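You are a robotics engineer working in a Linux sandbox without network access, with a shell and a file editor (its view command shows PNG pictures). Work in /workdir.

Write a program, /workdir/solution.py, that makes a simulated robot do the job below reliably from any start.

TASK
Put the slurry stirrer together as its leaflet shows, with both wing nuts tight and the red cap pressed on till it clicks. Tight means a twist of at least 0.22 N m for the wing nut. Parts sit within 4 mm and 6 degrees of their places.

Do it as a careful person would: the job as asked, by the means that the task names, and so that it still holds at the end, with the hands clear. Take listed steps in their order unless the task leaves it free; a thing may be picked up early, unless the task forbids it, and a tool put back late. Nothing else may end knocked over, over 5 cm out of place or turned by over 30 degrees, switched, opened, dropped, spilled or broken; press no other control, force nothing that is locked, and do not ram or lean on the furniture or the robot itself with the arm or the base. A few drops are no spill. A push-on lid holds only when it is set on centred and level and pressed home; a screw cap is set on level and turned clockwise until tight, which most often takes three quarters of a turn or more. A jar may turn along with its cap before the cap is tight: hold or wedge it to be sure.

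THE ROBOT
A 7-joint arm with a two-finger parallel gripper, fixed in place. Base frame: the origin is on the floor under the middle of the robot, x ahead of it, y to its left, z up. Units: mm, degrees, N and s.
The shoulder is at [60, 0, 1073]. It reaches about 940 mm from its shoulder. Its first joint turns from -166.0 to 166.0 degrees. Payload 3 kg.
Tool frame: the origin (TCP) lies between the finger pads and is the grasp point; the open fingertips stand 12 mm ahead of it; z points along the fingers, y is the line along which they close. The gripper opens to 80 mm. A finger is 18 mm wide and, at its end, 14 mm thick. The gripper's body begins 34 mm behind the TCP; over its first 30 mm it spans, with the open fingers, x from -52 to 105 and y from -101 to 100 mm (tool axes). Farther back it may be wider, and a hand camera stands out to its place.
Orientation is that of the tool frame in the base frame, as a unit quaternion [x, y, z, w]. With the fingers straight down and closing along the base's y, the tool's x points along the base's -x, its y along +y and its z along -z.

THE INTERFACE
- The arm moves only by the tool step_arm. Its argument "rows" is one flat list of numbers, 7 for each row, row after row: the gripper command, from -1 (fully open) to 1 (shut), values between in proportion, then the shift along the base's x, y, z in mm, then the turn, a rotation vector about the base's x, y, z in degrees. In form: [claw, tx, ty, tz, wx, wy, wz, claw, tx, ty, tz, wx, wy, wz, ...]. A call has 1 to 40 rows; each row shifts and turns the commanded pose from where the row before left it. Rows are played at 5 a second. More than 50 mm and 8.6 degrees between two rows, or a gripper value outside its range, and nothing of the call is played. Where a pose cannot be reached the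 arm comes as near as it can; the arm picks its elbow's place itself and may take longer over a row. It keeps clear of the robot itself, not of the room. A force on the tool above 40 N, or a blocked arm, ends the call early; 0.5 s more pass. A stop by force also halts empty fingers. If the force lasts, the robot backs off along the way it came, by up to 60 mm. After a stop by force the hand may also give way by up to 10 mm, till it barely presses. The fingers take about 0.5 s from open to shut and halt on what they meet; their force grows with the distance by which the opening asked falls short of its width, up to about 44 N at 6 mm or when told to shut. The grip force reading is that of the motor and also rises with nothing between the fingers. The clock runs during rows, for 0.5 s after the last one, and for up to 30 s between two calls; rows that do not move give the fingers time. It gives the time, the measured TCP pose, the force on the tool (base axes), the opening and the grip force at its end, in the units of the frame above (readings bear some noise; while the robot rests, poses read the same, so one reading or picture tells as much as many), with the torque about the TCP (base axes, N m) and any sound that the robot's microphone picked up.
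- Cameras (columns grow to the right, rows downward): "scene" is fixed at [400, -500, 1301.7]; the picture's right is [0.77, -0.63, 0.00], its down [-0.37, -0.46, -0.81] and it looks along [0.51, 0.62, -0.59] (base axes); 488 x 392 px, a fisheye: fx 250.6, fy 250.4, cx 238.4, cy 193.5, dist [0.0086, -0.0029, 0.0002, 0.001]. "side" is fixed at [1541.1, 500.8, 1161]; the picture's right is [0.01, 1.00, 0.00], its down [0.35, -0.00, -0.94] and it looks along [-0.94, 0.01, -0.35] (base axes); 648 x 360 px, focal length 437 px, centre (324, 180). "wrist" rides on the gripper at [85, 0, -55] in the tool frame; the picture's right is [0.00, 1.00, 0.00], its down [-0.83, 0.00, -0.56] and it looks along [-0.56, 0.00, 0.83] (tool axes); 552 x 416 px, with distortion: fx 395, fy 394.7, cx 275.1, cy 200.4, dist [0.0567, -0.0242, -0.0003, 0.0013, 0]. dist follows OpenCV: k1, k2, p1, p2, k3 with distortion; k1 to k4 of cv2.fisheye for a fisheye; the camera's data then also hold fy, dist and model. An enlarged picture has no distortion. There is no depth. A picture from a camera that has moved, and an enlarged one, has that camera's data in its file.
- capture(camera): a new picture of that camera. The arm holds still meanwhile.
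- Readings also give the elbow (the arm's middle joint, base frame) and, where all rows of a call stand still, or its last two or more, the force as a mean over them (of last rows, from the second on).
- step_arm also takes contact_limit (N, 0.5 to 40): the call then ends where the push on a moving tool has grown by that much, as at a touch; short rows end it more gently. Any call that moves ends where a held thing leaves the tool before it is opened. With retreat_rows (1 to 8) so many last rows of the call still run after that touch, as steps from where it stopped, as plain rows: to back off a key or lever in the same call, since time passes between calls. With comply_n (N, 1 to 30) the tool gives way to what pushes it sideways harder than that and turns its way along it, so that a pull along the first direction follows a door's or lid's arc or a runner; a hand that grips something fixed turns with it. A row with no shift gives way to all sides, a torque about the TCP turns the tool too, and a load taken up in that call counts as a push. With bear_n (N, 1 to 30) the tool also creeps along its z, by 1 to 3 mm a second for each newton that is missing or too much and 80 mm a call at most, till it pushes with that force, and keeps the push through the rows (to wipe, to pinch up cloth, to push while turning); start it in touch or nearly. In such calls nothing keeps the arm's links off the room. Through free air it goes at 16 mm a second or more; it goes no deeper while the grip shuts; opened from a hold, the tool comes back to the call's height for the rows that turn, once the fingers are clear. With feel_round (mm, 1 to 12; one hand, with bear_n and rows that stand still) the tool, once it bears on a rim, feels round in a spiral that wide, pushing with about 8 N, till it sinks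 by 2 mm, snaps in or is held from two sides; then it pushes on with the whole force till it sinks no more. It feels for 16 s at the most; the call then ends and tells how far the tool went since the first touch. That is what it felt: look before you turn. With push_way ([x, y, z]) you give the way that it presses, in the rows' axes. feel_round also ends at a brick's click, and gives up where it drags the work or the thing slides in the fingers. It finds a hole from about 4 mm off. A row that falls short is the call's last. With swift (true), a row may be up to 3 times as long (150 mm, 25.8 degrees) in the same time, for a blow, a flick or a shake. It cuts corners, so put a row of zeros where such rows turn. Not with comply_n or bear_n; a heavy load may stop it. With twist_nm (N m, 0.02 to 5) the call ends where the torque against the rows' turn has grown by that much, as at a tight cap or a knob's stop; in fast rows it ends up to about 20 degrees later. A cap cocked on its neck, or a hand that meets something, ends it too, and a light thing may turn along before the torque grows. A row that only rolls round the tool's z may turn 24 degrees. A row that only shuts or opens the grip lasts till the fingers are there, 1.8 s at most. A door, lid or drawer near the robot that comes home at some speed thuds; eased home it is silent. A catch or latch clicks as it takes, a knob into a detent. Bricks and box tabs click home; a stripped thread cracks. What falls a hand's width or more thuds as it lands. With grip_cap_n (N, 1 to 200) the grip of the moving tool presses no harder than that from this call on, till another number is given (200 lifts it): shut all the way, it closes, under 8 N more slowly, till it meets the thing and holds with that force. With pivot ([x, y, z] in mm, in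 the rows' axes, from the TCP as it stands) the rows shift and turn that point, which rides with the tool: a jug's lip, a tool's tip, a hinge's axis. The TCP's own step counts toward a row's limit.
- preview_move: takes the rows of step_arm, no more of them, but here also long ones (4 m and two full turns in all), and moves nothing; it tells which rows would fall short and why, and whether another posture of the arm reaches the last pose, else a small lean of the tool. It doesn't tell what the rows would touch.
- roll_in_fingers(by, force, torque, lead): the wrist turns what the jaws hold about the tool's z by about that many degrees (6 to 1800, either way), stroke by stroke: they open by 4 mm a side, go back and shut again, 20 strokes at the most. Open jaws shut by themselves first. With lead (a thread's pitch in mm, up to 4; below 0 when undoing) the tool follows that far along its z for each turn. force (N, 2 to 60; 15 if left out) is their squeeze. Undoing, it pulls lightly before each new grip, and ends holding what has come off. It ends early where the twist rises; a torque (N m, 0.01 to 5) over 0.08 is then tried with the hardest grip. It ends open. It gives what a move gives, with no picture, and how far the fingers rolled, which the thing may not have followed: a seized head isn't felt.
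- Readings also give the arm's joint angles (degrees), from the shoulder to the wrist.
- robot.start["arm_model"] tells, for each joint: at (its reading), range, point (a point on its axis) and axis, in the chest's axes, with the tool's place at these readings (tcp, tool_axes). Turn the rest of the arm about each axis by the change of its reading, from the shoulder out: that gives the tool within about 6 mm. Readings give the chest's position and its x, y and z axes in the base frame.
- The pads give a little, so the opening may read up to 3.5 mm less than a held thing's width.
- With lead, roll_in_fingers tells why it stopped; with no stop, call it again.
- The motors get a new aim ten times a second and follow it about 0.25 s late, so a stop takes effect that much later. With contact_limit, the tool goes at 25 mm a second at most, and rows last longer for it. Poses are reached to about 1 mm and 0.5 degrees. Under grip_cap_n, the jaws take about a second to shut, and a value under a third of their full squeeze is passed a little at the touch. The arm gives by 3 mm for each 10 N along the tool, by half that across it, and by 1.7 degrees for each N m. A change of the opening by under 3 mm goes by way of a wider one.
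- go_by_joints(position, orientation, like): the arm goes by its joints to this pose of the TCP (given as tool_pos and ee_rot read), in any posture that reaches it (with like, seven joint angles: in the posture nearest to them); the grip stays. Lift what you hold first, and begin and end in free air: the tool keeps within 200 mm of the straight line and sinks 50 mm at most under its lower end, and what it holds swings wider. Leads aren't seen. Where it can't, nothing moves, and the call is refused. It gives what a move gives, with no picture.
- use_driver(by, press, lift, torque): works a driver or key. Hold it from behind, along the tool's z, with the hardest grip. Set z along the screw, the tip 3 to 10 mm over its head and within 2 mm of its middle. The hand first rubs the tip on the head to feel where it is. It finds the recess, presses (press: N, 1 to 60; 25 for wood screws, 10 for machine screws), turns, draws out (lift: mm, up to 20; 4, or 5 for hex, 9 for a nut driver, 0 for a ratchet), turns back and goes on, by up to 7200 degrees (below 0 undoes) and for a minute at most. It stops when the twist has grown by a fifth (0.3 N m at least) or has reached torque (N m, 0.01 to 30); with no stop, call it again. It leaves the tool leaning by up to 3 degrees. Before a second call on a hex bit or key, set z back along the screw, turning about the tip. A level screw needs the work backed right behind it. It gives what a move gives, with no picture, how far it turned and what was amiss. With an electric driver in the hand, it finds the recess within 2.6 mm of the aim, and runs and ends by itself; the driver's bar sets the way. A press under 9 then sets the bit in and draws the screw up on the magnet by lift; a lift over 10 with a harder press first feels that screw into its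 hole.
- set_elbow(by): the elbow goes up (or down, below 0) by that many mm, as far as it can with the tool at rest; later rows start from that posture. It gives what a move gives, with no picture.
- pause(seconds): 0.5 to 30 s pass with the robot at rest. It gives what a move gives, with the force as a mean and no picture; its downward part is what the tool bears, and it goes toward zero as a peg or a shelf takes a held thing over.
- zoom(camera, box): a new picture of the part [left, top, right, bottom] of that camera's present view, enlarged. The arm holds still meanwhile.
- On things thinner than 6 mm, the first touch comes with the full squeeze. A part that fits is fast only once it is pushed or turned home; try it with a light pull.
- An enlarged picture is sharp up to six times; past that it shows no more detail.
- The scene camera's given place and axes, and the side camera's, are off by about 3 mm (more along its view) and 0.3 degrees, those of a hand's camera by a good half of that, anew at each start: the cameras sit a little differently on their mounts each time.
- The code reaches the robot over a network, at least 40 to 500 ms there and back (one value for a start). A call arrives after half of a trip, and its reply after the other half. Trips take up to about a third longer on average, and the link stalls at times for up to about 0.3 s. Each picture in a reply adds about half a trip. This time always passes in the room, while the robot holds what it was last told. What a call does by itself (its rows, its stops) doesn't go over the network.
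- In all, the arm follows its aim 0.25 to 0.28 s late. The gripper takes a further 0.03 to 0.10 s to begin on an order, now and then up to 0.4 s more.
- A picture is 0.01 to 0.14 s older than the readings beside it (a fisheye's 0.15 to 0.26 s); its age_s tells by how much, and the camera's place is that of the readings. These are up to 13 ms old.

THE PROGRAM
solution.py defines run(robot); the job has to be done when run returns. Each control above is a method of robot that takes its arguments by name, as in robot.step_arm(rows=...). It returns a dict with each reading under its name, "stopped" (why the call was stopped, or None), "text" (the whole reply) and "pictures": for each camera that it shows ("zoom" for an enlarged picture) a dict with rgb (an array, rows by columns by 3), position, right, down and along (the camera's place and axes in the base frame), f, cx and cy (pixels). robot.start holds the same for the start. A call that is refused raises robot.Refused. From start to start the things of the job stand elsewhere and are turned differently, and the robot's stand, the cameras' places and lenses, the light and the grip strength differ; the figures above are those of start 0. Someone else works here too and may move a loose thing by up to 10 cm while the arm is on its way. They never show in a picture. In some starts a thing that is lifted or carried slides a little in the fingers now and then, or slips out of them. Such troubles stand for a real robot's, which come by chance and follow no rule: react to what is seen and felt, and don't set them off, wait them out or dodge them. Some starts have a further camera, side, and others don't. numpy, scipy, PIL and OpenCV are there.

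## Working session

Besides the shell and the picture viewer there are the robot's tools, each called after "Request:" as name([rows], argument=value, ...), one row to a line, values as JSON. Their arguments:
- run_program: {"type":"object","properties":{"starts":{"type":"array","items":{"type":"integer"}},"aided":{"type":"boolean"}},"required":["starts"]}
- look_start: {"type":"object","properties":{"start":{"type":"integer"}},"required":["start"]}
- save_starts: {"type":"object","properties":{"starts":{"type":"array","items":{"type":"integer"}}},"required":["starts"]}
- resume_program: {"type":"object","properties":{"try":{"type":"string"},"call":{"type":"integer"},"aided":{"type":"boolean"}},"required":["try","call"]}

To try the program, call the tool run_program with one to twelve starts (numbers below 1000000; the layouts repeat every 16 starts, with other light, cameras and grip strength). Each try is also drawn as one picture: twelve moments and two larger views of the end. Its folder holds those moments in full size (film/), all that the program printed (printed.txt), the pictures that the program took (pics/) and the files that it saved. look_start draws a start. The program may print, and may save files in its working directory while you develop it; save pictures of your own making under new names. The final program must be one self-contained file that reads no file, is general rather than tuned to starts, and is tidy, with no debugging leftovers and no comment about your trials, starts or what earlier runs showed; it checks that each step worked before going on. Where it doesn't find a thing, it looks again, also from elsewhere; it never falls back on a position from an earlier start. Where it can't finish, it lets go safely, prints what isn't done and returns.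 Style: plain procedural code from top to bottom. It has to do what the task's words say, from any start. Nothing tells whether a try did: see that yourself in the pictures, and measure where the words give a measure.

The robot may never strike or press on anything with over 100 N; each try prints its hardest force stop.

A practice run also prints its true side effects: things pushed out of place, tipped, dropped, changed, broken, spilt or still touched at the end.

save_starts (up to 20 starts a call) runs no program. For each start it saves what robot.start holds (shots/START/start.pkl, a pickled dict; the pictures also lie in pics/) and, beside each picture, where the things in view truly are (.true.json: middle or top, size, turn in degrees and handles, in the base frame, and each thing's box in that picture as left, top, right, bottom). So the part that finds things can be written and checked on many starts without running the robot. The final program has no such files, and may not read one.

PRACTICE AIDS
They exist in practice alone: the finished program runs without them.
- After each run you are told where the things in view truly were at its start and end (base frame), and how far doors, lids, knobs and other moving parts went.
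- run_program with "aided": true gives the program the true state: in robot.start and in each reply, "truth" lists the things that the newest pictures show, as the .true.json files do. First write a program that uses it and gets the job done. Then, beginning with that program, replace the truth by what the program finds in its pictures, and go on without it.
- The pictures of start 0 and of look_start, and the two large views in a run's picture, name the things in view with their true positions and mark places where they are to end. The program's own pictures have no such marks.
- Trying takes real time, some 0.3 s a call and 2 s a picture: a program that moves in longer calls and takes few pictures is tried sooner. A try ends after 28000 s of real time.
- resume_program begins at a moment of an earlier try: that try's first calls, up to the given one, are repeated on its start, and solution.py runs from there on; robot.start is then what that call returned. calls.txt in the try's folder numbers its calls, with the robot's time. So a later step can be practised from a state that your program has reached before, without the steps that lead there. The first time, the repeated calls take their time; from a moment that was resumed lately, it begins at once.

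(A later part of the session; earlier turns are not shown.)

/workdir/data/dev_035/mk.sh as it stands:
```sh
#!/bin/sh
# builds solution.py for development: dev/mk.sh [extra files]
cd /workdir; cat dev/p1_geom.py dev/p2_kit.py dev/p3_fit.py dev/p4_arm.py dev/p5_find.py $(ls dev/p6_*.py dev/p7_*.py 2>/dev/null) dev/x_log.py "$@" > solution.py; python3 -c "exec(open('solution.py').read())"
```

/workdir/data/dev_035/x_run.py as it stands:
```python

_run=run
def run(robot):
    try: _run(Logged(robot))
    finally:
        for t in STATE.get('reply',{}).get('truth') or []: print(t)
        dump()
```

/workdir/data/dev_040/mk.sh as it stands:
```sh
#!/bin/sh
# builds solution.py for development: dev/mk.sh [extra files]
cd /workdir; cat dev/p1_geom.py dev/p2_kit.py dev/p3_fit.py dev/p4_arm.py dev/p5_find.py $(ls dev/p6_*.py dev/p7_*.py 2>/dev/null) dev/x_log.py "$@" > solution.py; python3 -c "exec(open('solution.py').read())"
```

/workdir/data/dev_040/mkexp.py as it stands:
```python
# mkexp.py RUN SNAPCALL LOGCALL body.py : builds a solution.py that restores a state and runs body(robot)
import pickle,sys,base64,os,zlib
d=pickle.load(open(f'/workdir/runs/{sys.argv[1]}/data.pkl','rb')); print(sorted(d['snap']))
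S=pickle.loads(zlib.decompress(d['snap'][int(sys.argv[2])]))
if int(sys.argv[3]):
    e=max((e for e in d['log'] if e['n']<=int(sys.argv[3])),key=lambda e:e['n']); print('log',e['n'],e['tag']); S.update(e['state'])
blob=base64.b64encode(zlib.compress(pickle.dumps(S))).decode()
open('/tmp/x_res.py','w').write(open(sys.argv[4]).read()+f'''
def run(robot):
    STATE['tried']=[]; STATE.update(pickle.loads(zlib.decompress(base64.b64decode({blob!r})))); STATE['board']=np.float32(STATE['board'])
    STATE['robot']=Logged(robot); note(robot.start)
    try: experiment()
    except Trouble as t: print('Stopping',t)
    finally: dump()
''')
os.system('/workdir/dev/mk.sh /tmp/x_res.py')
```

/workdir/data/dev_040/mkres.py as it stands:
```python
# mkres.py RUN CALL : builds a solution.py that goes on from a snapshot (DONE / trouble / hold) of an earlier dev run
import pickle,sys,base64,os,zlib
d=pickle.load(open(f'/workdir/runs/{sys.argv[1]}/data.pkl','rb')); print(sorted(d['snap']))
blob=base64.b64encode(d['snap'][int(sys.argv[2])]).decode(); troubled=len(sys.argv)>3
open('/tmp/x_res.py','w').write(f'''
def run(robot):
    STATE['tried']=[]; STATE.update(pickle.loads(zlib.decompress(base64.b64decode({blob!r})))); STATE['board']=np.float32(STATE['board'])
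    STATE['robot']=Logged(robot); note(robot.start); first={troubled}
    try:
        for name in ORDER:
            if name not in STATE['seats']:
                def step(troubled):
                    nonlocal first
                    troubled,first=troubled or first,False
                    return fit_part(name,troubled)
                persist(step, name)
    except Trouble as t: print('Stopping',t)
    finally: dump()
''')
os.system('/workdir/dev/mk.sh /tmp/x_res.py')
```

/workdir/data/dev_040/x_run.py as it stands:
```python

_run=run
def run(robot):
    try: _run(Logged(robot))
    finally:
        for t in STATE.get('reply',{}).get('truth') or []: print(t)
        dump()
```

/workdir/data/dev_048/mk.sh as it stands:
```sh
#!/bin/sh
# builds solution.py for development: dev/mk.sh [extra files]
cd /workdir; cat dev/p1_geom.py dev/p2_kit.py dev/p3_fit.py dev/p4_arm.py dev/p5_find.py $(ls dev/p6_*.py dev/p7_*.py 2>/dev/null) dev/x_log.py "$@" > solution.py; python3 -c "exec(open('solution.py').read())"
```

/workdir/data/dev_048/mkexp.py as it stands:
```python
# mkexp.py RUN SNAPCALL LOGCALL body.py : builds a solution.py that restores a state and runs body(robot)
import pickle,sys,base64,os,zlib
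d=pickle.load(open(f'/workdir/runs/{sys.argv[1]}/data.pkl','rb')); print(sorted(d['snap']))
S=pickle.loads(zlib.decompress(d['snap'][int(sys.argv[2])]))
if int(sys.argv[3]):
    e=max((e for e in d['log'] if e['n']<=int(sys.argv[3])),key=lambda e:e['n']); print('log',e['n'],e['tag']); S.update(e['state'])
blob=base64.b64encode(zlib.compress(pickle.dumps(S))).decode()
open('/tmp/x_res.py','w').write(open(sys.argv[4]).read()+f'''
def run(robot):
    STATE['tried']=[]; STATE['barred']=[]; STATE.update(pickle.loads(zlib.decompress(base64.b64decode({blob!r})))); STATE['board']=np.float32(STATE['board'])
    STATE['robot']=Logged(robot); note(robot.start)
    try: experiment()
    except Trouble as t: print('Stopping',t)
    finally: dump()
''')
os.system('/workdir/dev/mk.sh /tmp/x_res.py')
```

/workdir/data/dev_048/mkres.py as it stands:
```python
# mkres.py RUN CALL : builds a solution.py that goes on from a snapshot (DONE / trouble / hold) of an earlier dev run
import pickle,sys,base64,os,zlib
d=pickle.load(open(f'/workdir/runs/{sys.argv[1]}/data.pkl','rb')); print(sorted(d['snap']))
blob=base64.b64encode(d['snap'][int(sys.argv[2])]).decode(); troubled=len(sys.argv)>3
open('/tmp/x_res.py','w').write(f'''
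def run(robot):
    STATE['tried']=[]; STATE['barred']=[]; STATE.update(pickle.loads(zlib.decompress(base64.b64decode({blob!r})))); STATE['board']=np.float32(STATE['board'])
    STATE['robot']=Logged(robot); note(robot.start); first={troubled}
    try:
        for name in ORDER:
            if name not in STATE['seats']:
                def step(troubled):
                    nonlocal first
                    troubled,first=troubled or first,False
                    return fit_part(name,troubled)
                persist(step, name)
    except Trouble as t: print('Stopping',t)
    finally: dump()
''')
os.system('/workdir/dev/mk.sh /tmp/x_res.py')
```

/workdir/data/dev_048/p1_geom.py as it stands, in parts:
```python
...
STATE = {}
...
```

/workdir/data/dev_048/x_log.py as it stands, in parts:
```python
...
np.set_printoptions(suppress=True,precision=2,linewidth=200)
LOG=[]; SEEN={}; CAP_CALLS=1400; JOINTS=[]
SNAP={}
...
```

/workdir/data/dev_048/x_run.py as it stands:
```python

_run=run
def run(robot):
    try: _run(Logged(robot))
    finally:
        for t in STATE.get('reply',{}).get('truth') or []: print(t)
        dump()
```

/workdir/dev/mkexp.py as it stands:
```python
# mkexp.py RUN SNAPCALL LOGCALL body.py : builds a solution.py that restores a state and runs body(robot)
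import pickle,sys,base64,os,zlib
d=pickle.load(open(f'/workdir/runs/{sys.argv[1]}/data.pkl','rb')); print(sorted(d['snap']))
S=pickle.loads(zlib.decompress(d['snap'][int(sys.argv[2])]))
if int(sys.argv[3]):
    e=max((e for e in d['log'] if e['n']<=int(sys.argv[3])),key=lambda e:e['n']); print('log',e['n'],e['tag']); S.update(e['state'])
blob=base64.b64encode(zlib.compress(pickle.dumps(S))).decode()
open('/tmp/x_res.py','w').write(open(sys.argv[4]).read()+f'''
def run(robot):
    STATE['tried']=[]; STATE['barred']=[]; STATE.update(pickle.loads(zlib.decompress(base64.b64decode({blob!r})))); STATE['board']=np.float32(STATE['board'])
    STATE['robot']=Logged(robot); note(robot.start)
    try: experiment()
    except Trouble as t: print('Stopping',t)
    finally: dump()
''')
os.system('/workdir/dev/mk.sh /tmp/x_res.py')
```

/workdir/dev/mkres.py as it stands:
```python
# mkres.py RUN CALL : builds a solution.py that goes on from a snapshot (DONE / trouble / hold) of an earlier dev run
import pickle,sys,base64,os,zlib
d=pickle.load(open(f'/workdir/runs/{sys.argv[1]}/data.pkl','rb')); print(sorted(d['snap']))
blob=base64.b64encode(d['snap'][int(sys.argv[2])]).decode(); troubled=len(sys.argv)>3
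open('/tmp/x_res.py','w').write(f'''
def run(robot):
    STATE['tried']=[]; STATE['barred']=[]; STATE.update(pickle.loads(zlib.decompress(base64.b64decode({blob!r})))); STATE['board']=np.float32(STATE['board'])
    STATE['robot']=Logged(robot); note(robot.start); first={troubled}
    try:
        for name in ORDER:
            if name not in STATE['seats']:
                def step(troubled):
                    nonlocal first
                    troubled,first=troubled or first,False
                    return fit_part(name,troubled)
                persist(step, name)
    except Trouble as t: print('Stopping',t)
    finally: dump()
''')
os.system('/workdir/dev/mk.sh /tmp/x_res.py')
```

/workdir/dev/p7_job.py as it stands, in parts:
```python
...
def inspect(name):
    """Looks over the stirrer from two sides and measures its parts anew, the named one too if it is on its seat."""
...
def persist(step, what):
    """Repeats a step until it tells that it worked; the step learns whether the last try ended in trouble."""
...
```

```bash
cd /workdir && python3 dev/mkres.py 049_start315 0 2>/dev/null; cat > /tmp/body.py <<'E'
def experiment():
    STATE['claw']=-1.0
    inspect('crank')
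    for name in ('crank','cap'): persist(functools.partial(fit_part, name), name)
E
python3 dev/mkexp.py 050_start315 406 0 /tmp/body.py
```

```text
[82, 113, 114, 143, 144, 190, 191, 297, 298, 406, 407, 438, 439, 477]
```

Request:
resume_program(try="049_start315", call=565, aided=true)

```text
start 315: the program ran to its end; ended at 1444 s after 161 calls; force stops 0; side effects: none; picture: runs/051_start315/film.png
truly, at the start (base frame, mm): small stirrer bowl middle [330.0, 707.0, 795.0], turned -45.0 degrees; stirrer paddle middle [692.0, 471.0, 820.0], turned 137.0 degrees; bridge bar middle [386.0, 373.0, 766.0], turned -62.0 degrees; crank middle [584.0, 187.0, 780.0], turned 131.0 degrees; wing nut middle [293.0, 534.0, 772.0], turned 163.0 degrees; wing nut middle [170.0, 530.0, 763.0], turned 114.0 degrees; shaft cap middle [658.0, 325.0, 768.0], turned -20.0 degrees; plywood work board middle [448.0, 511.0, 754.0], turned -45.0 degrees; stirrer stand middle [483.0, 547.0, 819.0], turned -45.0 degrees
truly, at the end (base frame, mm): small stirrer bowl middle [483.0, 547.0, 807.0], turned 45.0 degrees; stirrer paddle middle [483.0, 546.0, 836.0], turned 45.0 degrees; bridge bar middle [483.0, 547.0, 863.0], turned -45.0 degrees; crank middle [502.0, 527.0, 895.0], turned -45.0 degrees; wing nut middle [412.0, 619.0, 883.0], turned -103.0 degrees; wing nut middle [556.0, 474.0, 883.0], turned 47.0 degrees; shaft cap middle [483.0, 546.0, 898.0], turned 135.0 degrees; stirrer stand middle [484.0, 547.0, 819.0], turned -45.0 degrees; plywood work board middle [448.0, 512.0, 754.0], turned -45.0 degrees
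```

```bash
cd /workdir; grep -v "   >\|^.\{10\}    " runs/051_start315/out.txt | cut -c1-200 | head -90
```

```text
   6 1099 stand [ 1.66 -1.13 -0.01  0.   -0.   -0.06] score 0.65
   6 1099 crank inspected at [ 348.14 -185.35   -6.87] tilt 10.08 yaw 176.30 score 0.00
  10 1111 crank score 0.31 colour True tilt 165
  10 1111 find crank [503.07 526.55 884.68] 6 0.45
  14 1130 crank score 0.52 colour True tilt 33
  14 1130 find crank [503.07 526.55 884.68] 40 0.52
  15 1130 crank hold 21.80 [-2.  0. 14.] cost 39.65 doubt 0 pick [  5.  11. 128.] place [-16. -16. 135.] at [ -2.  -1. 114.] tilt 0
  20 1150 crank before the grasp [ 0.3   0.62 -0.52 -0.31  0.29 -0.07] score 0.62
  22 1155 crank reached, off by [-2.86  1.3  -1.55 -0.08  0.03  0.03] [0.3, 0.0, 0.6]
  23 1157 crank grasp width 21.70 of 21.80 force 13.20 [-0.2, 1.0, -0.8]
  25 1161 crank lifted 21.60 21.40 to [-222.   21.  204.]
  26 1161 crank in hand [ 0.35  0.94 -0.78  0.08  0.08 -0.75] score 0.66
  26 1161 crank to be set down; planned True
  29 1176 crank set down; up [-0.14  0.    0.99] lowest -1.24
  36 1187 crank score 0.58 colour True tilt 0
  36 1187 find crank [275.34 550.6  768.68] 6 0.58
  37 1187 crank hold 21.80 [-0.  0. 14.] cost 17.85 doubt 0 pick [ -0.  -0. 150.] place [ -0.   0. 135.] at [ -2.  -1. 114.] tilt 0
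  42 1207 crank before the grasp [ 0.07  0.47 -0.03  0.14  0.14  0.05] score 0.58
  45 1214 crank reached, off by [-1.81 -0.59 -1.22  0.18  0.01  0.12] [-0.2, 0.6, -0.2]
  47 1216 crank grasp width 22.00 of 21.80 force 13.10 [0.2, 0.3, -0.6]
  49 1220 crank lifted 21.40 21.60 to [-217. -120.   57.]
  50 1220 crank in hand [-0.68  0.47 -0.45  0.82 -0.33 -0.58] score 0.42
  52 1225 The crank: it slipped out of the fingers.
  61 1239 stand [ 0.01 -0.4   0.02  0.    0.   -0.01] score 0.65
  61 1239 crank inspected at [ -1.8    2.54 115.65] tilt 7.35 yaw 0.45 score 0.10
  63 1246 find crank [503.01 526.53 884.7 ] 6 0.45
  65 1250 find crank [503.01 526.53 884.7 ] 40 0.45
  93 1303 crank score 0.51 colour True tilt 0
  93 1303 find crank [245.26 614.82 768.7 ] 6 0.51
  94 1303 crank hold 21.80 [-0.  0. 14.] cost 17.86 doubt 0 pick [ -0.  -0. 135.] place [ -0.   0. 135.] at [ -3.  -1. 115.] tilt 0
  99 1330 crank before the grasp [-0.12  0.3   0.06  0.26  0.09  0.07] score 0.60
 101 1335 crank reached, off by [ 0.36  0.85  1.05 -0.21  0.09  0.  ] [0.1, -0.3, -0.8]
 102 1337 crank grasp width 21.90 of 21.80 force 13.30 [0.0, -0.3, 0.1]
 104 1340 crank lifted 21.20 21.00 to [-223.  -49.   61.]
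 105 1340 crank in hand [ 0.12 -1.31 -0.26  0.68 -0.05 -0.09] score 0.42
 108 1347 crank in hand [ 0.22 -0.03 -0.05 -0.6   0.08  0.47] score 0.47
 114 1356 crank insert [0. 0.] short -0.57 off [ 0.84  1.01 -0.57 -0.03  0.19  0.09] [0.7, -0.6, 0.7]
 124 1371 stand [-0.27  0.15  0.    0.    0.    0.01] score 0.66
 124 1371 crank inspected at [ -0.13   0.76 114.49] tilt 2.77 yaw 1.01 score 0.48
 124 1371 DONE crank
 125 1371 cap hold 22 [-0. -0. 16.] cost 25.31 doubt 0 pick [  1.   0. -31.] place [ -0.   0. 120.] at [  0.  -0. 132.] tilt 0
 130 1392 cap before the grasp [ 0.88 -0.26 -0.32  0.42  1.88 -0.26] score 0.58
 132 1397 cap reached, off by [1.01 0.35 0.18 0.09 0.06 0.18] [-0.3, 1.2, 0.3]
 133 1399 cap grasp width 21.20 of 22 force 14.00 [-0.2, -1.0, 0.0]
 135 1403 cap lifted 21.10 21.80 to [225.  23. 225.]
 136 1403 cap in hand [ 0.35  0.73 -0.7  -0.21 -0.76  0.78] score 0.52
 140 1417 cap in hand [-0.03 -0.16 -0.04  1.54 -0.63  1.39] score 0.55
 141 1417 cap base paddle [ 1.31  0.17 -0.02  0.    0.   -0.24] 119 score 0.47
 144 1422 cap insert [0. 0.] short 0.45 off [0.26 0.49 0.45 0.08 0.25 0.31] [-1.3, 0.2, 0.9]
 150 1429 cap pressed 6.00 [-1.6, -2.2, 13.8]
 160 1443 stand [ 0.12  0.29 -0.02  0.   -0.   -0.  ] score 0.65
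 160 1443 cap inspected at [ -0.08  -1.4  130.18] tilt 1.91 yaw -161.55 score 0.58
 160 1443 DONE cap
```

```bash
cd /workdir && grep "cap lifted" runs/050_start315/out.txt runs/046_start219/out.txt; dev/mk.sh dev/x_run.py && sed -i 's/CAP_CALLS=1400/CAP_CALLS=1000/' solution.py
```

```text
runs/050_start315/out.txt: 450  858 cap lifted 20.90 22.00 to [224. -39. 226.]
runs/046_start219/out.txt: 529  862 cap lifted 21.30 22.00 to [222. -50.  61.]
```

Request:
run_program(starts=[1019,1035,1011,1027,1006,1022,1004,1020,1007,1018,1034,1010], aided=true)

```text
start 1019: the program ran to its end; ended at 803 s after 472 calls; force stops 0; side effects: none; picture: runs/052_start1019/film.png
truly, at the start (base frame, mm): small stirrer bowl middle [330.0, 707.0, 795.0], turned -45.0 degrees; stirrer paddle middle [692.0, 471.0, 820.0], turned 137.0 degrees; bridge bar middle [386.0, 373.0, 766.0], turned -62.0 degrees; crank middle [584.0, 187.0, 780.0], turned 131.0 degrees; wing nut middle [293.0, 534.0, 772.0], turned 163.0 degrees; wing nut middle [170.0, 530.0, 763.0], turned 114.0 degrees; shaft cap middle [658.0, 325.0, 768.0], turned -20.0 degrees; low brown carton middle [112.0, 854.0, 797.0], turned 135.0 degrees
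truly, at the end (base frame, mm): small stirrer bowl middle [483.0, 547.0, 807.0], turned 60.0 degrees; stirrer paddle middle [482.0, 547.0, 836.0], turned 45.0 degrees; bridge bar middle [483.0, 547.0, 863.0], turned -45.0 degrees; crank middle [502.0, 527.0, 895.0], turned -45.0 degrees; wing nut middle [412.0, 619.0, 883.0], turned -103.0 degrees; wing nut middle [556.0, 474.0, 883.0], turned 45.0 degrees; shaft cap middle [482.0, 547.0, 898.0], turned 11.0 degrees; stirrer stand middle [484.0, 546.0, 819.0], turned -45.0 degrees; plywood work board middle [448.0, 511.0, 754.0], turned -45.0 degrees

start 1035: the program ran to its end; ended at 1072 s after 539 calls; force stops 0; side effects: none; picture: runs/052_start1035/film.png
truly, at the start (base frame, mm): small stirrer bowl middle [330.0, 707.0, 795.0], turned -45.0 degrees; stirrer paddle middle [692.0, 471.0, 820.0], turned 137.0 degrees; bridge bar middle [386.0, 373.0, 766.0], turned -62.0 degrees; crank middle [584.0, 187.0, 780.0], turned 131.0 degrees; wing nut middle [293.0, 534.0, 772.0], turned 163.0 degrees; wing nut middle [170.0, 530.0, 763.0], turned 114.0 degrees; shaft cap middle [658.0, 325.0, 768.0], turned -20.0 degrees; plywood work board middle [448.0, 511.0, 754.0], turned -45.0 degrees
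truly, at the end (base frame, mm): small stirrer bowl middle [485.0, 546.0, 807.0], turned -67.0 degrees; stirrer paddle middle [485.0, 545.0, 836.0], turned 45.0 degrees; bridge bar middle [485.0, 545.0, 863.0], turned -46.0 degrees; crank middle [505.0, 526.0, 895.0], turned -45.0 degrees; wing nut middle [413.0, 618.0, 883.0], turned -118.0 degrees; wing nut middle [556.0, 473.0, 883.0], turned 49.0 degrees; shaft cap middle [485.0, 545.0, 898.0], turned -147.0 degrees; stirrer stand middle [485.0, 545.0, 819.0], turned -46.0 degrees; plywood work board middle [448.0, 511.0, 754.0], turned -45.0 degrees

start 1011: the program ran to its end; ended at 1078 s after 586 calls; force stops 0; side effects: none; picture: runs/052_start1011/film.png
truly, at the start (base frame, mm): small stirrer bowl middle [672.0, -153.0, 795.0], turned -135.0 degrees; stirrer paddle middle [432.0, -534.0, 820.0], turned -82.0 degrees; bridge bar middle [405.0, -200.0, 766.0], turned -133.0 degrees; crank middle [368.0, -410.0, 782.0], turned -176.0 degrees; wing nut middle [406.0, -89.0, 765.0], turned -43.0 degrees; wing nut middle [622.0, 0.0, 772.0], turned -115.0 degrees; shaft cap middle [266.0, -214.0, 759.0], turned 173.0 degrees; stirrer stand middle [511.0, -306.0, 819.0], turned -135.0 degrees; plywood work board middle [476.0, -271.0, 754.0], turned -135.0 degrees
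truly, at the end (base frame, mm): small stirrer bowl middle [513.0, -305.0, 807.0], turned 151.0 degrees; stirrer paddle middle [513.0, -305.0, 836.0], turned -135.0 degrees; bridge bar middle [512.0, -307.0, 863.0], turned -135.0 degrees; crank middle [494.0, -325.0, 895.0], turned -134.0 degrees; wing nut middle [584.0, -235.0, 883.0], turned -13.0 degrees; wing nut middle [440.0, -379.0, 883.0], turned -132.0 degrees; shaft cap middle [513.0, -306.0, 898.0], turned -101.0 degrees; stirrer stand middle [512.0, -307.0, 819.0], turned -135.0 degrees; plywood work board middle [476.0, -271.0, 754.0], turned -135.0 degrees

start 1027: the program ran to its end; ended at 821 s after 490 calls; force stops 0; side effects: none; picture: runs/052_start1027/film.png
truly, at the start (base frame, mm): small stirrer bowl middle [672.0, -153.0, 795.0], turned -135.0 degrees; stirrer paddle middle [432.0, -534.0, 820.0], turned -82.0 degrees; bridge bar middle [405.0, -200.0, 766.0], turned -133.0 degrees; crank middle [368.0, -411.0, 782.0], turned -176.0 degrees; wing nut middle [406.0, -89.0, 765.0], turned -43.0 degrees; wing nut middle [622.0, 0.0, 772.0], turned -115.0 degrees; shaft cap middle [266.0, -214.0, 759.0], turned 173.0 degrees; low brown carton middle [819.0, 65.0, 797.0], turned 45.0 degrees; plywood work board middle [476.0, -271.0, 754.0], turned -135.0 degrees; stirrer stand middle [511.0, -306.0, 819.0], turned -135.0 degrees
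truly, at the end (base frame, mm): small stirrer bowl middle [511.0, -305.0, 807.0], turned 149.0 degrees; stirrer paddle middle [511.0, -305.0, 836.0], turned -136.0 degrees; bridge bar middle [511.0, -305.0, 863.0], turned -135.0 degrees; crank middle [491.0, -323.0, 895.0], turned -136.0 degrees; wing nut middle [583.0, -234.0, 883.0], turned -14.0 degrees; wing nut middle [438.0, -378.0, 883.0], turned -137.0 degrees; shaft cap middle [511.0, -305.0, 898.0], turned -129.0 degrees; stirrer stand middle [510.0, -306.0, 819.0], turned -135.0 degrees; plywood work board middle [476.0, -271.0, 754.0], turned -135.0 degrees

start 1006: the program ran to its end; ended at 1178 s after 573 calls; force stops 0; side effects: none; picture: runs/052_start1006/film.png
truly, at the start (base frame, mm): small stirrer bowl middle [336.0, 745.0, 795.0], turned -136.0 degrees; stirrer paddle middle [748.0, 466.0, 819.0], turned 52.0 degrees; bridge bar middle [365.0, 462.0, 766.0], turned -65.0 degrees; crank middle [586.0, 412.0, 782.0], turned -148.0 degrees; wing nut middle [209.0, 562.0, 772.0], turned -58.0 degrees; wing nut middle [262.0, 432.0, 763.0], turned -36.0 degrees; shaft cap middle [682.0, 356.0, 768.0], turned -126.0 degrees; plywood work board middle [448.0, 511.0, 754.0], turned -45.0 degrees; stirrer stand middle [483.0, 547.0, 819.0], turned -45.0 degrees
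truly, at the end (base frame, mm): small stirrer bowl middle [486.0, 547.0, 807.0], turned -150.0 degrees; stirrer paddle middle [485.0, 547.0, 836.0], turned -45.0 degrees; bridge bar middle [485.0, 547.0, 863.0], turned -45.0 degrees; crank middle [505.0, 527.0, 895.0], turned -45.0 degrees; wing nut middle [413.0, 619.0, 883.0], turned 78.0 degrees; wing nut middle [556.0, 474.0, 883.0], turned 45.0 degrees; shaft cap middle [485.0, 547.0, 898.0], turned 33.0 degrees; stirrer stand middle [484.0, 546.0, 819.0], turned -45.0 degrees; plywood work board middle [448.0, 512.0, 754.0], turned -45.0 degrees

start 1022: the program ran to its end; ended at 908 s after 543 calls; force stops 0; side effects: none; picture: runs/052_start1022/film.png
truly, at the start (base frame, mm): small stirrer bowl middle [336.0, 745.0, 795.0], turned -136.0 degrees; stirrer paddle middle [748.0, 466.0, 819.0], turned 52.0 degrees; bridge bar middle [365.0, 462.0, 766.0], turned -65.0 degrees; crank middle [586.0, 412.0, 782.0], turned -148.0 degrees; wing nut middle [209.0, 562.0, 772.0], turned -58.0 degrees; wing nut middle [262.0, 432.0, 763.0], turned -36.0 degrees; shaft cap middle [682.0, 356.0, 768.0], turned -126.0 degrees; plywood work board middle [448.0, 511.0, 754.0], turned -45.0 degrees; stirrer stand middle [483.0, 547.0, 819.0], turned -45.0 degrees
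truly, at the end (base frame, mm): small stirrer bowl middle [483.0, 549.0, 807.0], turned -135.0 degrees; stirrer paddle middle [484.0, 548.0, 836.0], turned -45.0 degrees; bridge bar middle [483.0, 548.0, 863.0], turned -45.0 degrees; crank middle [503.0, 529.0, 895.0], turned -45.0 degrees; wing nut middle [411.0, 621.0, 883.0], turned -106.0 degrees; wing nut middle [555.0, 476.0, 883.0], turned 48.0 degrees; shaft cap middle [484.0, 548.0, 898.0], turned 125.0 degrees; stirrer stand middle [483.0, 548.0, 819.0], turned -45.0 degrees; plywood work board middle [448.0, 511.0, 754.0], turned -45.0 degrees

start 1004: the program ran to its end; ended at 1843 s after 856 calls; force stops 0; side effects: stir bridge on the floor; picture: runs/052_start1004/film.png
truly, at the start (base frame, mm): small stirrer bowl middle [259.0, 778.0, 795.0], turned -45.0 degrees; stirrer paddle middle [582.0, 483.0, 820.0], turned -25.0 degrees; bridge bar middle [260.0, 460.0, 765.0], turned -43.0 degrees; crank middle [523.0, 356.0, 782.0], turned -143.0 degrees; wing nut middle [98.0, 695.0, 772.0], turned 38.0 degrees; wing nut middle [306.0, 515.0, 772.0], turned -2.0 degrees; shaft cap middle [381.0, 367.0, 768.0], turned 58.0 degrees; plywood work board middle [377.0, 582.0, 754.0], turned -45.0 degrees; stirrer stand middle [412.0, 617.0, 819.0], turned -45.0 degrees
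truly, at the end (base frame, mm): small stirrer bowl middle [412.0, 618.0, 807.0], turned 1.0 degrees; stirrer paddle middle [412.0, 619.0, 836.0], turned -45.0 degrees; bridge bar middle [146.0, 268.0, 36.0], turned -118.0 degrees; crank middle [523.0, 356.0, 782.0], turned -143.0 degrees; wing nut middle [98.0, 695.0, 772.0], turned 38.0 degrees; wing nut middle [306.0, 515.0, 772.0], turned -2.0 degrees; shaft cap middle [449.0, 366.0, 768.0], turned 47.0 degrees

start 1020: the program ran to its end; ended at 1013 s after 544 calls; force stops 0; side effects: none; picture: runs/052_start1020/film.png
truly, at the start (base frame, mm): small stirrer bowl middle [259.0, 778.0, 795.0], turned -45.0 degrees; stirrer paddle middle [582.0, 483.0, 820.0], turned -25.0 degrees; bridge bar middle [260.0, 460.0, 765.0], turned -43.0 degrees; crank middle [523.0, 356.0, 782.0], turned -143.0 degrees; wing nut middle [98.0, 695.0, 772.0], turned 38.0 degrees; wing nut middle [306.0, 515.0, 772.0], turned -2.0 degrees; shaft cap middle [381.0, 367.0, 768.0], turned 58.0 degrees; plywood work board middle [377.0, 582.0, 754.0], turned -45.0 degrees; stirrer stand middle [412.0, 617.0, 819.0], turned -45.0 degrees
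truly, at the end (base frame, mm): small stirrer bowl middle [411.0, 619.0, 807.0], turned -29.0 degrees; stirrer paddle middle [411.0, 619.0, 836.0], turned -43.0 degrees; bridge bar middle [411.0, 618.0, 863.0], turned -46.0 degrees; crank middle [431.0, 601.0, 895.0], turned -43.0 degrees; wing nut middle [482.0, 545.0, 883.0], turned 59.0 degrees; wing nut middle [340.0, 691.0, 883.0], turned -33.0 degrees; shaft cap middle [411.0, 619.0, 898.0], turned -17.0 degrees; stirrer stand middle [411.0, 618.0, 819.0], turned -46.0 degrees; plywood work board middle [377.0, 582.0, 754.0], turned -45.0 degrees

start 1007: the program ran to its end; ended at 1100 s after 576 calls; force stops 0; side effects: none; picture: runs/052_start1007/film.png
truly, at the start (base frame, mm): small stirrer bowl middle [325.0, 796.0, 795.0], turned -32.0 degrees; stirrer paddle middle [637.0, 501.0, 820.0], turned 42.0 degrees; bridge bar middle [376.0, 441.0, 766.0], turned -62.0 degrees; crank middle [438.0, 524.0, 782.0], turned -43.0 degrees; wing nut middle [111.0, 653.0, 763.0], turned 90.0 degrees; wing nut middle [247.0, 530.0, 765.0], turned -115.0 degrees; shaft cap middle [614.0, 353.0, 768.0], turned -134.0 degrees; plywood work board middle [448.0, 582.0, 754.0], turned -45.0 degrees; stirrer stand middle [483.0, 617.0, 819.0], turned -45.0 degrees
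truly, at the end (base frame, mm): small stirrer bowl middle [482.0, 617.0, 807.0], turned -23.0 degrees; stirrer paddle middle [481.0, 617.0, 836.0], turned 44.0 degrees; bridge bar middle [483.0, 617.0, 863.0], turned -45.0 degrees; crank middle [499.0, 597.0, 895.0], turned -47.0 degrees; wing nut middle [555.0, 544.0, 883.0], turned 150.0 degrees; wing nut middle [411.0, 689.0, 883.0], turned -88.0 degrees; shaft cap middle [481.0, 617.0, 898.0], turned 27.0 degrees; stirrer stand middle [483.0, 617.0, 819.0], turned -45.0 degrees; plywood work board middle [448.0, 582.0, 754.0], turned -45.0 degrees

start 1018: the program ran to its end; ended at 1035 s after 523 calls; force stops 0; side effects: none; picture: runs/052_start1018/film.png
truly, at the start (base frame, mm): small stirrer bowl middle [365.0, 742.0, 795.0], turned -45.0 degrees; stirrer paddle middle [693.0, 468.0, 820.0], turned -137.0 degrees; bridge bar middle [412.0, 476.0, 766.0], turned -43.0 degrees; crank middle [434.0, 320.0, 773.0], turned -29.0 degrees; wing nut middle [319.0, 616.0, 772.0], turned 42.0 degrees; wing nut middle [217.0, 534.0, 759.0], turned -25.0 degrees; shaft cap middle [363.0, 390.0, 759.0], turned 1.0 degrees
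truly, at the end (base frame, mm): small stirrer bowl middle [519.0, 581.0, 807.0], turned -31.0 degrees; stirrer paddle middle [519.0, 581.0, 836.0], turned 134.0 degrees; bridge bar middle [518.0, 580.0, 863.0], turned -46.0 degrees; crank middle [537.0, 561.0, 895.0], turned -47.0 degrees; wing nut middle [446.0, 653.0, 883.0], turned -20.0 degrees; wing nut middle [590.0, 508.0, 883.0], turned 47.0 degrees; shaft cap middle [519.0, 581.0, 898.0], turned 48.0 degrees; stirrer stand middle [518.0, 581.0, 819.0], turned -45.0 degrees; plywood work board middle [483.0, 546.0, 754.0], turned -45.0 degrees

start 1034: the program ran to its end; ended at 1014 s after 567 calls; force stops 0; side effects: none; picture: runs/052_start1034/film.png
truly, at the start (base frame, mm): small stirrer bowl middle [365.0, 742.0, 795.0], turned -45.0 degrees; stirrer paddle middle [693.0, 468.0, 820.0], turned -137.0 degrees; bridge bar middle [412.0, 476.0, 766.0], turned -43.0 degrees; crank middle [434.0, 320.0, 773.0], turned -29.0 degrees; wing nut middle [319.0, 616.0, 772.0], turned 42.0 degrees; wing nut middle [217.0, 534.0, 759.0], turned -25.0 degrees; shaft cap middle [363.0, 390.0, 759.0], turned 1.0 degrees; plywood work board middle [483.0, 547.0, 754.0], turned -45.0 degrees; stirrer stand middle [518.0, 582.0, 819.0], turned -45.0 degrees
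truly, at the end (base frame, mm): small stirrer bowl middle [519.0, 584.0, 807.0], turned -37.0 degrees; stirrer paddle middle [518.0, 583.0, 836.0], turned 134.0 degrees; bridge bar middle [518.0, 583.0, 863.0], turned -46.0 degrees; crank middle [537.0, 563.0, 895.0], turned -47.0 degrees; wing nut middle [448.0, 655.0, 883.0], turned 58.0 degrees; wing nut middle [590.0, 510.0, 883.0], turned -135.0 degrees; shaft cap middle [518.0, 583.0, 898.0], turned 61.0 degrees; stirrer stand middle [519.0, 583.0, 819.0], turned -46.0 degrees; plywood work board middle [483.0, 547.0, 754.0], turned -45.0 degrees

start 1010: the program ran to its end; ended at 793 s after 465 calls; force stops 0; side effects: none; picture: runs/052_start1010/film.png
truly, at the start (base frame, mm): small stirrer bowl middle [223.0, 672.0, 795.0], turned -45.0 degrees; stirrer paddle middle [547.0, 377.0, 820.0], turned -25.0 degrees; bridge bar middle [271.0, 405.0, 766.0], turned -43.0 degrees; crank middle [282.0, 284.0, 779.0], turned 104.0 degrees; wing nut middle [151.0, 542.0, 772.0], turned 156.0 degrees; wing nut middle [59.0, 541.0, 772.0], turned 163.0 degrees; shaft cap middle [346.0, 243.0, 768.0], turned -159.0 degrees; plywood work board middle [342.0, 476.0, 754.0], turned -45.0 degrees; stirrer stand middle [377.0, 511.0, 819.0], turned -45.0 degrees
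truly, at the end (base frame, mm): small stirrer bowl middle [377.0, 511.0, 807.0], turned -28.0 degrees; stirrer paddle middle [377.0, 511.0, 836.0], turned 45.0 degrees; bridge bar middle [377.0, 511.0, 863.0], turned -46.0 degrees; crank middle [396.0, 491.0, 895.0], turned -46.0 degrees; wing nut middle [306.0, 583.0, 883.0], turned -120.0 degrees; wing nut middle [449.0, 438.0, 883.0], turned 152.0 degrees; shaft cap middle [377.0, 511.0, 898.0], turned 138.0 degrees; stirrer stand middle [378.0, 511.0, 819.0], turned -45.0 degrees; plywood work board middle [342.0, 476.0, 754.0], turned -45.0 degrees
```

```bash
cd /workdir; grep " The [a-z ]*:" runs/052_*/out.txt | sed 's/runs.052_start//; s/.out.txt//' | cut -c1-140; echo; grep -h "crank hold\|crank in hand\|crank insert\|crank inspected" runs/052_*/out.txt | cut -c1-120; echo; awk '$1>=135 && $1<=260' runs/052_start1004/out.txt | cut -c1-220
```

```text
1004:  97  185 The bowl: it slipped out of the fingers.
1004: 211  394 The bar: it slipped out of the fingers.
1004: 320  622 The bar: it is nowhere to be seen.
1004: 424  851 The bar: it is nowhere to be seen.
1004: 530 1097 The bar: it is nowhere to be seen.
1004: 634 1333 The bar: it is nowhere to be seen.
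1004: 744 1585 The bar: it is nowhere to be seen.
1004: 852 1824 The bar: it is nowhere to be seen.
1006: 314  634 The second nut: it slipped out of the fingers.
1007: 129  269 The paddle: it slipped out of the fingers.
1007: 181  368 The paddle: it slipped out of the fingers.
1011: 161  308 The bar: it is no longer where it was.
1011: 256  484 The first nut: it slipped out of the fingers.
1011: 329  623 The first nut: it does not go on.
1020: 325  598 The second nut: it slipped out of the fingers.
1022: 460  770 The cap: it is no longer where it was.
1034: 457  816 The crank: it slipped out of the fingers.
1035:  89  200 The bowl: it is no longer where it was.

 504 1032 crank hold 19 [55.  1. 36.] cost 73.96 doubt 0 pick [ 14.   4. 107.] place [ -8.  13. 210.] at [  1.   1. 115.
 515 1062 crank in hand [-0.84 -0.98 -1.87  0.5  -0.38 -0.15] score 0.47
 518 1072 crank in hand [ 0.06  0.06  0.1  -0.41 -0.22 -0.22] score 0.51
 524 1082 crank insert [0. 0.] short -2.49 off [-0.63  0.   -2.49  0.11 -0.23  0.23] [0.5, 0.1, -0.3]
 534 1099 crank inspected at [ -0.03   0.82 114.88] tilt 3.06 yaw 0.52 score 0.59
 509  969 crank hold 19 [56. -1. 36.] cost 84.60 doubt 0 pick [22. -5. 77.] place [22. -6. 74.] at [ -0.  -0. 114.] tilt
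 520  998 crank in hand [-0.37  0.45 -0.97  0.14 -0.05  0.27] score 0.45
 523 1006 crank in hand [ 0.29 -1.03  1.12  0.9   1.24  0.59] score 0.48
 529 1015 crank insert [0. 0.] short -2.53 off [ 0.39 -0.14 -2.53 -0.13  0.49  0.06] [-0.6, 0.0, -0.3]
 539 1028 crank inspected at [ -0.51  -0.46 114.56] tilt 3.00 yaw -1.06 score 0.50
 402  679 crank hold 21.80 [ 2. -1. 18.] cost 48.57 doubt 0 pick [ -6.  -8. 102.] place [ 14.   7. -45.] at [ -1.  -0. 1
 413  706 crank in hand [-1.31 -1.54  0.9   3.96 -0.12  0.95] score 0.50
 416  716 crank in hand [-0.56  0.15  0.42  0.43  0.39  0.39] score 0.55
 419  720 crank insert [0. 0.] short -1.18 off [-0.85 -0.06 -1.18 -0.11 -0.   -0.03] [0.2, -0.1, 1.0]
 429  732 crank inspected at [ -1.88  -0.71 114.1 ] tilt 2.90 yaw 0.71 score 0.46
 521  960 crank hold 19 [55. -0. 36.] cost 59.49 doubt 0 pick [  -2.   -0. -130.] place [ -0.  -0. -90.] at [ -0.   0. 1
 532  988 crank in hand [-0.59 -0.76  1.68  2.5   0.11  0.37] score 0.44
 535  995 crank in hand [ 0.72  0.03 -0.65 -0.2   1.05  0.22] score 0.57
 541 1003 crank insert [0. 0.] short -3.05 off [-0.12 -0.55 -3.05  0.03  0.17 -0.  ] [-0.3, -0.3, 1.0]
 551 1014 crank inspected at [ -1.18  -0.66 114.65] tilt 2.75 yaw 1.10 score 0.48
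 454  896 crank hold 21.80 [-0.  0. 14.] cost 20.14 doubt 0 pick [ -1.   0. 151.] place [ -0.   0. 135.] at [ -1.  -1. 1
 466  930 crank in hand [-0.12  0.64  0.18  0.75  0.22 -0.1 ] score 0.39
 469  936 crank in hand [-0.07  0.46 -0.1  -0.14 -0.11 -0.37] score 0.43
 475  946 crank insert [0. 0.] short -1.02 off [-0.28 -0.25 -1.02  0.17  0.08  0.18] [0.4, 0.0, 0.5]
 485  962 crank inspected at [ -0.83  -0.06 114.35] tilt 2.62 yaw 0.26 score 0.48
 404  686 crank hold 19 [55. -0. 36.] cost 52.37 doubt 0 pick [  7.   7. 146.] place [  0.  -0. -30.] at [  0.  -0. 115.
 415  712 crank in hand [-0.27  0.15  0.23 -0.49  1.03 -0.01] score 0.52
 418  723 crank in hand [ 0.16 -0.3  -0.53  0.22  0.1  -0.23] score 0.50
 424  731 crank insert [0. 0.] short -3.73 off [ 0.22  0.21 -3.73  0.13 -0.26 -0.24] [-0.1, -0.5, 1.2]
 434  742 crank inspected at [ -2.27  -0.27 114.54] tilt 3.20 yaw 0.12 score 0.59
 474  877 crank hold 19 [55. -0. 36.] cost 51.79 doubt 0 pick [  0.   1. 126.] place [ -0.  -0. 224.] at [ -1.  -1. 115.
 485  905 crank in hand [ 0.26  0.37 -0.94  0.5   1.56  0.37] score 0.36
 488  913 crank in hand [-5.25  0.76  0.88 -0.96  3.   -7.36] score 0.46
 491  918 crank in hand [ 0.01 -0.07 -0.12  0.4   1.39 -0.12] score 0.46
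 497  928 crank insert [0. 0.] short -3.25 off [-0.16  1.65 -3.25  0.16  0.16 -0.04] [-0.5, -1.1, 0.2]
 507  944 crank inspected at [ -0.58   0.97 114.53] tilt 3.14 yaw 1.82 score 0.57
 424  694 crank hold 19 [55. -0. 36.] cost 70.30 doubt 0 pick [ -0.  -0. 137.] place [  0.  -0. 240.] at [ -0.  -2. 114.
 435  719 crank in hand [ 0.36  0.36 -0.89 -0.19  0.21  0.07] score 0.40
 438  728 crank in hand [-0.33 -0.01  0.06 -0.3  -0.46 -1.54] score 0.50
 444  736 crank insert [0. 0.] short -1.32 off [-0.46  0.72 -1.32 -0.26 -0.06 -0.19] [3.1, -1.0, -0.4]
 454  751 crank inspected at [ -1.83   0.34 114.11] tilt 2.66 yaw 1.19 score 0.49
 427  715 crank hold 19 [55. -0. 36.] cost 64.31 doubt 0 pick [   1.    0. -117.] place [ -0.  -0. -76.] at [ -1.  -0. 1
 438  741 crank in hand [ 0.07  0.22 -0.93  0.31  1.45  0.18] score 0.37
 441  748 crank in hand [ 0.27  0.17 -0.5  -1.04 -0.15 -0.51] score 0.48
 447  756 crank insert [0. 0.] short -2.77 off [-0.28 -0.22 -2.77 -0.01  0.01 -0.39] [-0.2, 0.2, 1.2]
 457  765 crank inspected at [ -1.8   -0.93 114.74] tilt 3.08 yaw 0.12 score 0.47
 447  786 crank hold 21.80 [-0.  0. 14.] cost 20.03 doubt 0 pick [ -0.   0. 151.] place [ -0.   0. 134.] at [ -1.  -1. 1
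 466  829 crank inspected at [  0.5    2.34 114.9 ] tilt 2.64 yaw -0.16 score 0.09
 499  886 crank hold 21.80 [-0.  0. 14.] cost 19.92 doubt 0 pick [ -0.  -0. 135.] place [ -0.   0. 134.] at [ -1.  -1. 1
 509  920 crank in hand [ 0.64 -0.33 -0.24  0.48 -0.1  -0.36] score 0.39
 512  926 crank in hand [-0.06  0.07 -0.06 -0.33 -0.04  0.15] score 0.44
 518  934 crank insert [0. 0.] short -0.55 off [ 1.14 -0.1  -0.55  0.01 -0.01  0.01] [0.1, -1.2, 1.0]
 528  947 crank inspected at [ -0.74   1.1  114.8 ] tilt 2.46 yaw 0.02 score 0.49
 467  918 crank hold 19 [55. -0. 36.] cost 54.30 doubt 0 pick [  7.   8. 161.] place [  0.  -0. -15.] at [ -0.  -1. 114.
 478  949 crank in hand [-1.06  0.62  0.3   0.56 -0.4   1.9 ] score 0.48
 481  961 crank in hand [-1.31  0.67  1.69  0.72 -2.89  1.16] score 0.49
 487  971 crank insert [0. 0.] short -1.63 off [ 0.    0.61 -1.63  0.02 -0.13  0.11] [0.6, -0.4, 1.0]
 497  983 crank inspected at [ -1.24  -0.12 114.71] tilt 2.72 yaw 1.18 score 0.47

 136  249 bowl score 0.55 colour True tilt 0
 136  249 find bowl [234.43 610.48 768.67] 4 0.55
 137  249 bowl hold 7.60 [ 0. -0. 52.] cost 9.46 doubt 0 pick [ 0.  0. 65.] place [ -0.   0. 105.] at [ 0. -0. 12.] tilt 0
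 142  277 bowl before the grasp [ 0.92  0.37  0.65 -0.15 -0.09 -0.11] score 0.49
 144  282 bowl reached, off by [ 0.11  0.7  -0.07  0.33  0.02 -0.32] [-0.3, 0.0, 0.2]
 145  284 bowl grasp width 7.70 of 7.60 force 14.10 [-0.5, 0.4, 0.2]
 147  286 bowl lifted 7.50 35.20 to [-109. -139.   81.]
 148  286 bowl in hand [ 0.15 -0.26 -0.95  0.44 -0.    0.07] score 0.49
 152  294 bowl in hand [-0.48  0.17  0.52 -0.14 -0.28 -0.06] score 0.51
 153  294 bowl base stand [-0.39 -0.65  0.01  0.    0.    0.43] 160 score 0.51
 158  302    > stopped in row 5: the force on the tool changed by as much as was asked; the commanded pose now lies on the row's line, as far along as the tool got |  [0.3, 0.0, 0.3] 7.50
 158  302 bowl insert [0. 0.] short 0.43 off [ 0.05  0.16  0.43 -0.01 -0.21 -0.06] [0.3, 0.0, 0.3]
 168  315 stand [-0.35  0.09 -0.03  0.   -0.   -0.08] score 0.59
 168  315 bowl inspected at [ 0.88 -0.73 11.2 ] tilt 0.20 yaw 135.43 score 0.53
 168  315 DONE bowl
 169  315 paddle hold 12 [ 0. -0. 94.] cost 9.55 doubt 0 pick [  0.   0. 110.] place [ 0.  0. 90.] at [ 1. -1. 15.] tilt 0
 173  327 paddle before the grasp [-0.11  0.6  -0.27 -0.02 -0.06  0.  ] score 0.62
 174  331 paddle reached, off by [ 0.55  0.17  0.23  0.12  0.29 -0.09] [-0.2, -0.2, 0.4]
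 175  332 paddle grasp width 11.50 of 12 force 15.20 [-0.6, 0.3, 0.7]
 177  335 paddle lifted 11.30 34.70 to [216.  26. 123.]
 178  335 paddle in hand [-0.02 -0.81 -0.38  0.2  -0.29  0.02] score 0.59
 181  342 paddle in hand [ 0.56 -0.15 -0.4   0.12  0.31  0.06] score 0.58
 182  342 paddle base bowl [ 0.22  0.41 -0.14  0.    0.    0.05] 447 score 0.45
 187  351    > stopped in row 18: the force on the tool changed by as much as was asked; the commanded pose now lies on the row's line, as far along as the tool got |  [-0.7, -0.4, 1.2] 11.30
 187  351 paddle insert [0. 0.] short 1.59 off [-0.07  0.34  1.59  0.28 -0.24  0.07] [-0.7, -0.4, 1.2]
 197  363 stand [ 0.13 -0.02 -0.02  0.   -0.   -0.  ] score 0.60
 197  363     bowl [-0.17  1.79  0.45  0.02  0.01  0.51] score 0.52
 197  363 paddle inspected at [-1.03  0.66 15.78] tilt 0.12 yaw 90.04 score 0.63
 197  363 DONE paddle
 198  363 bar hold 38 [36.  1. 14.] cost 32.80 doubt 0 pick [  7.  -0. 138.] place [  2.   9. 135.] at [ 0. -0. 97.] tilt 0
 203  380 bar before the grasp [ 2.45 -0.34 -5.84  2.51 -0.24  0.33] score 0.46
 205  385 bar reached, off by [-0.27  0.45 -0.39  0.08 -0.03 -0.12] [0.3, -0.1, -0.5]
 206  387 bar grasp width 40.10 of 38 force 12.40 [-0.7, -0.8, 0.5]
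 208  389 bar lifted 39.30 33.20 to [  43. -218.   45.]
 209  389 bar in hand [-3.45 -1.63  3.06 13.44 -0.02 -1.41] score 0.65
 211  394    > stopped in row 7: the held thing left the tool; the commanded pose is now the measured one | : thud [2.4, 1.5, -3.8] 0.00
 211  394 The bar: it slipped out of the fingers.
 220  407 stand [ 0.14  0.22 -0.01  0.   -0.    0.01] score 0.64
 220  407     bowl [-0.01 -0.11  0.11 -0.01 -0.09  0.87] score 0.56
 220  407     paddle [ 0.06  0.04  0.01  0.14 -0.1  -0.08] score 0.63
 220  407 bar inspected at [-0.56  2.45 99.31] tilt 1.60 yaw -1.16 score 0.12
 246  452 find bar [ 97.43 835.43 768.61] 4 0.36
 246  452 find bar [238.36 960.95 768.61] 4 0.36
 248  459 find bar [370.88 238.2  768.61] 4 0.36
 250  465 find bar [ 90.81 550.92 768.61] 4 0.36
 252  470 find bar [293.27 357.49 768.61] 4 0.36
 254  475 find bar [209.99 441.44 768.61] 4 0.36
 256  482 find bar [918.85 117.41 768.61] 4 0.36
```

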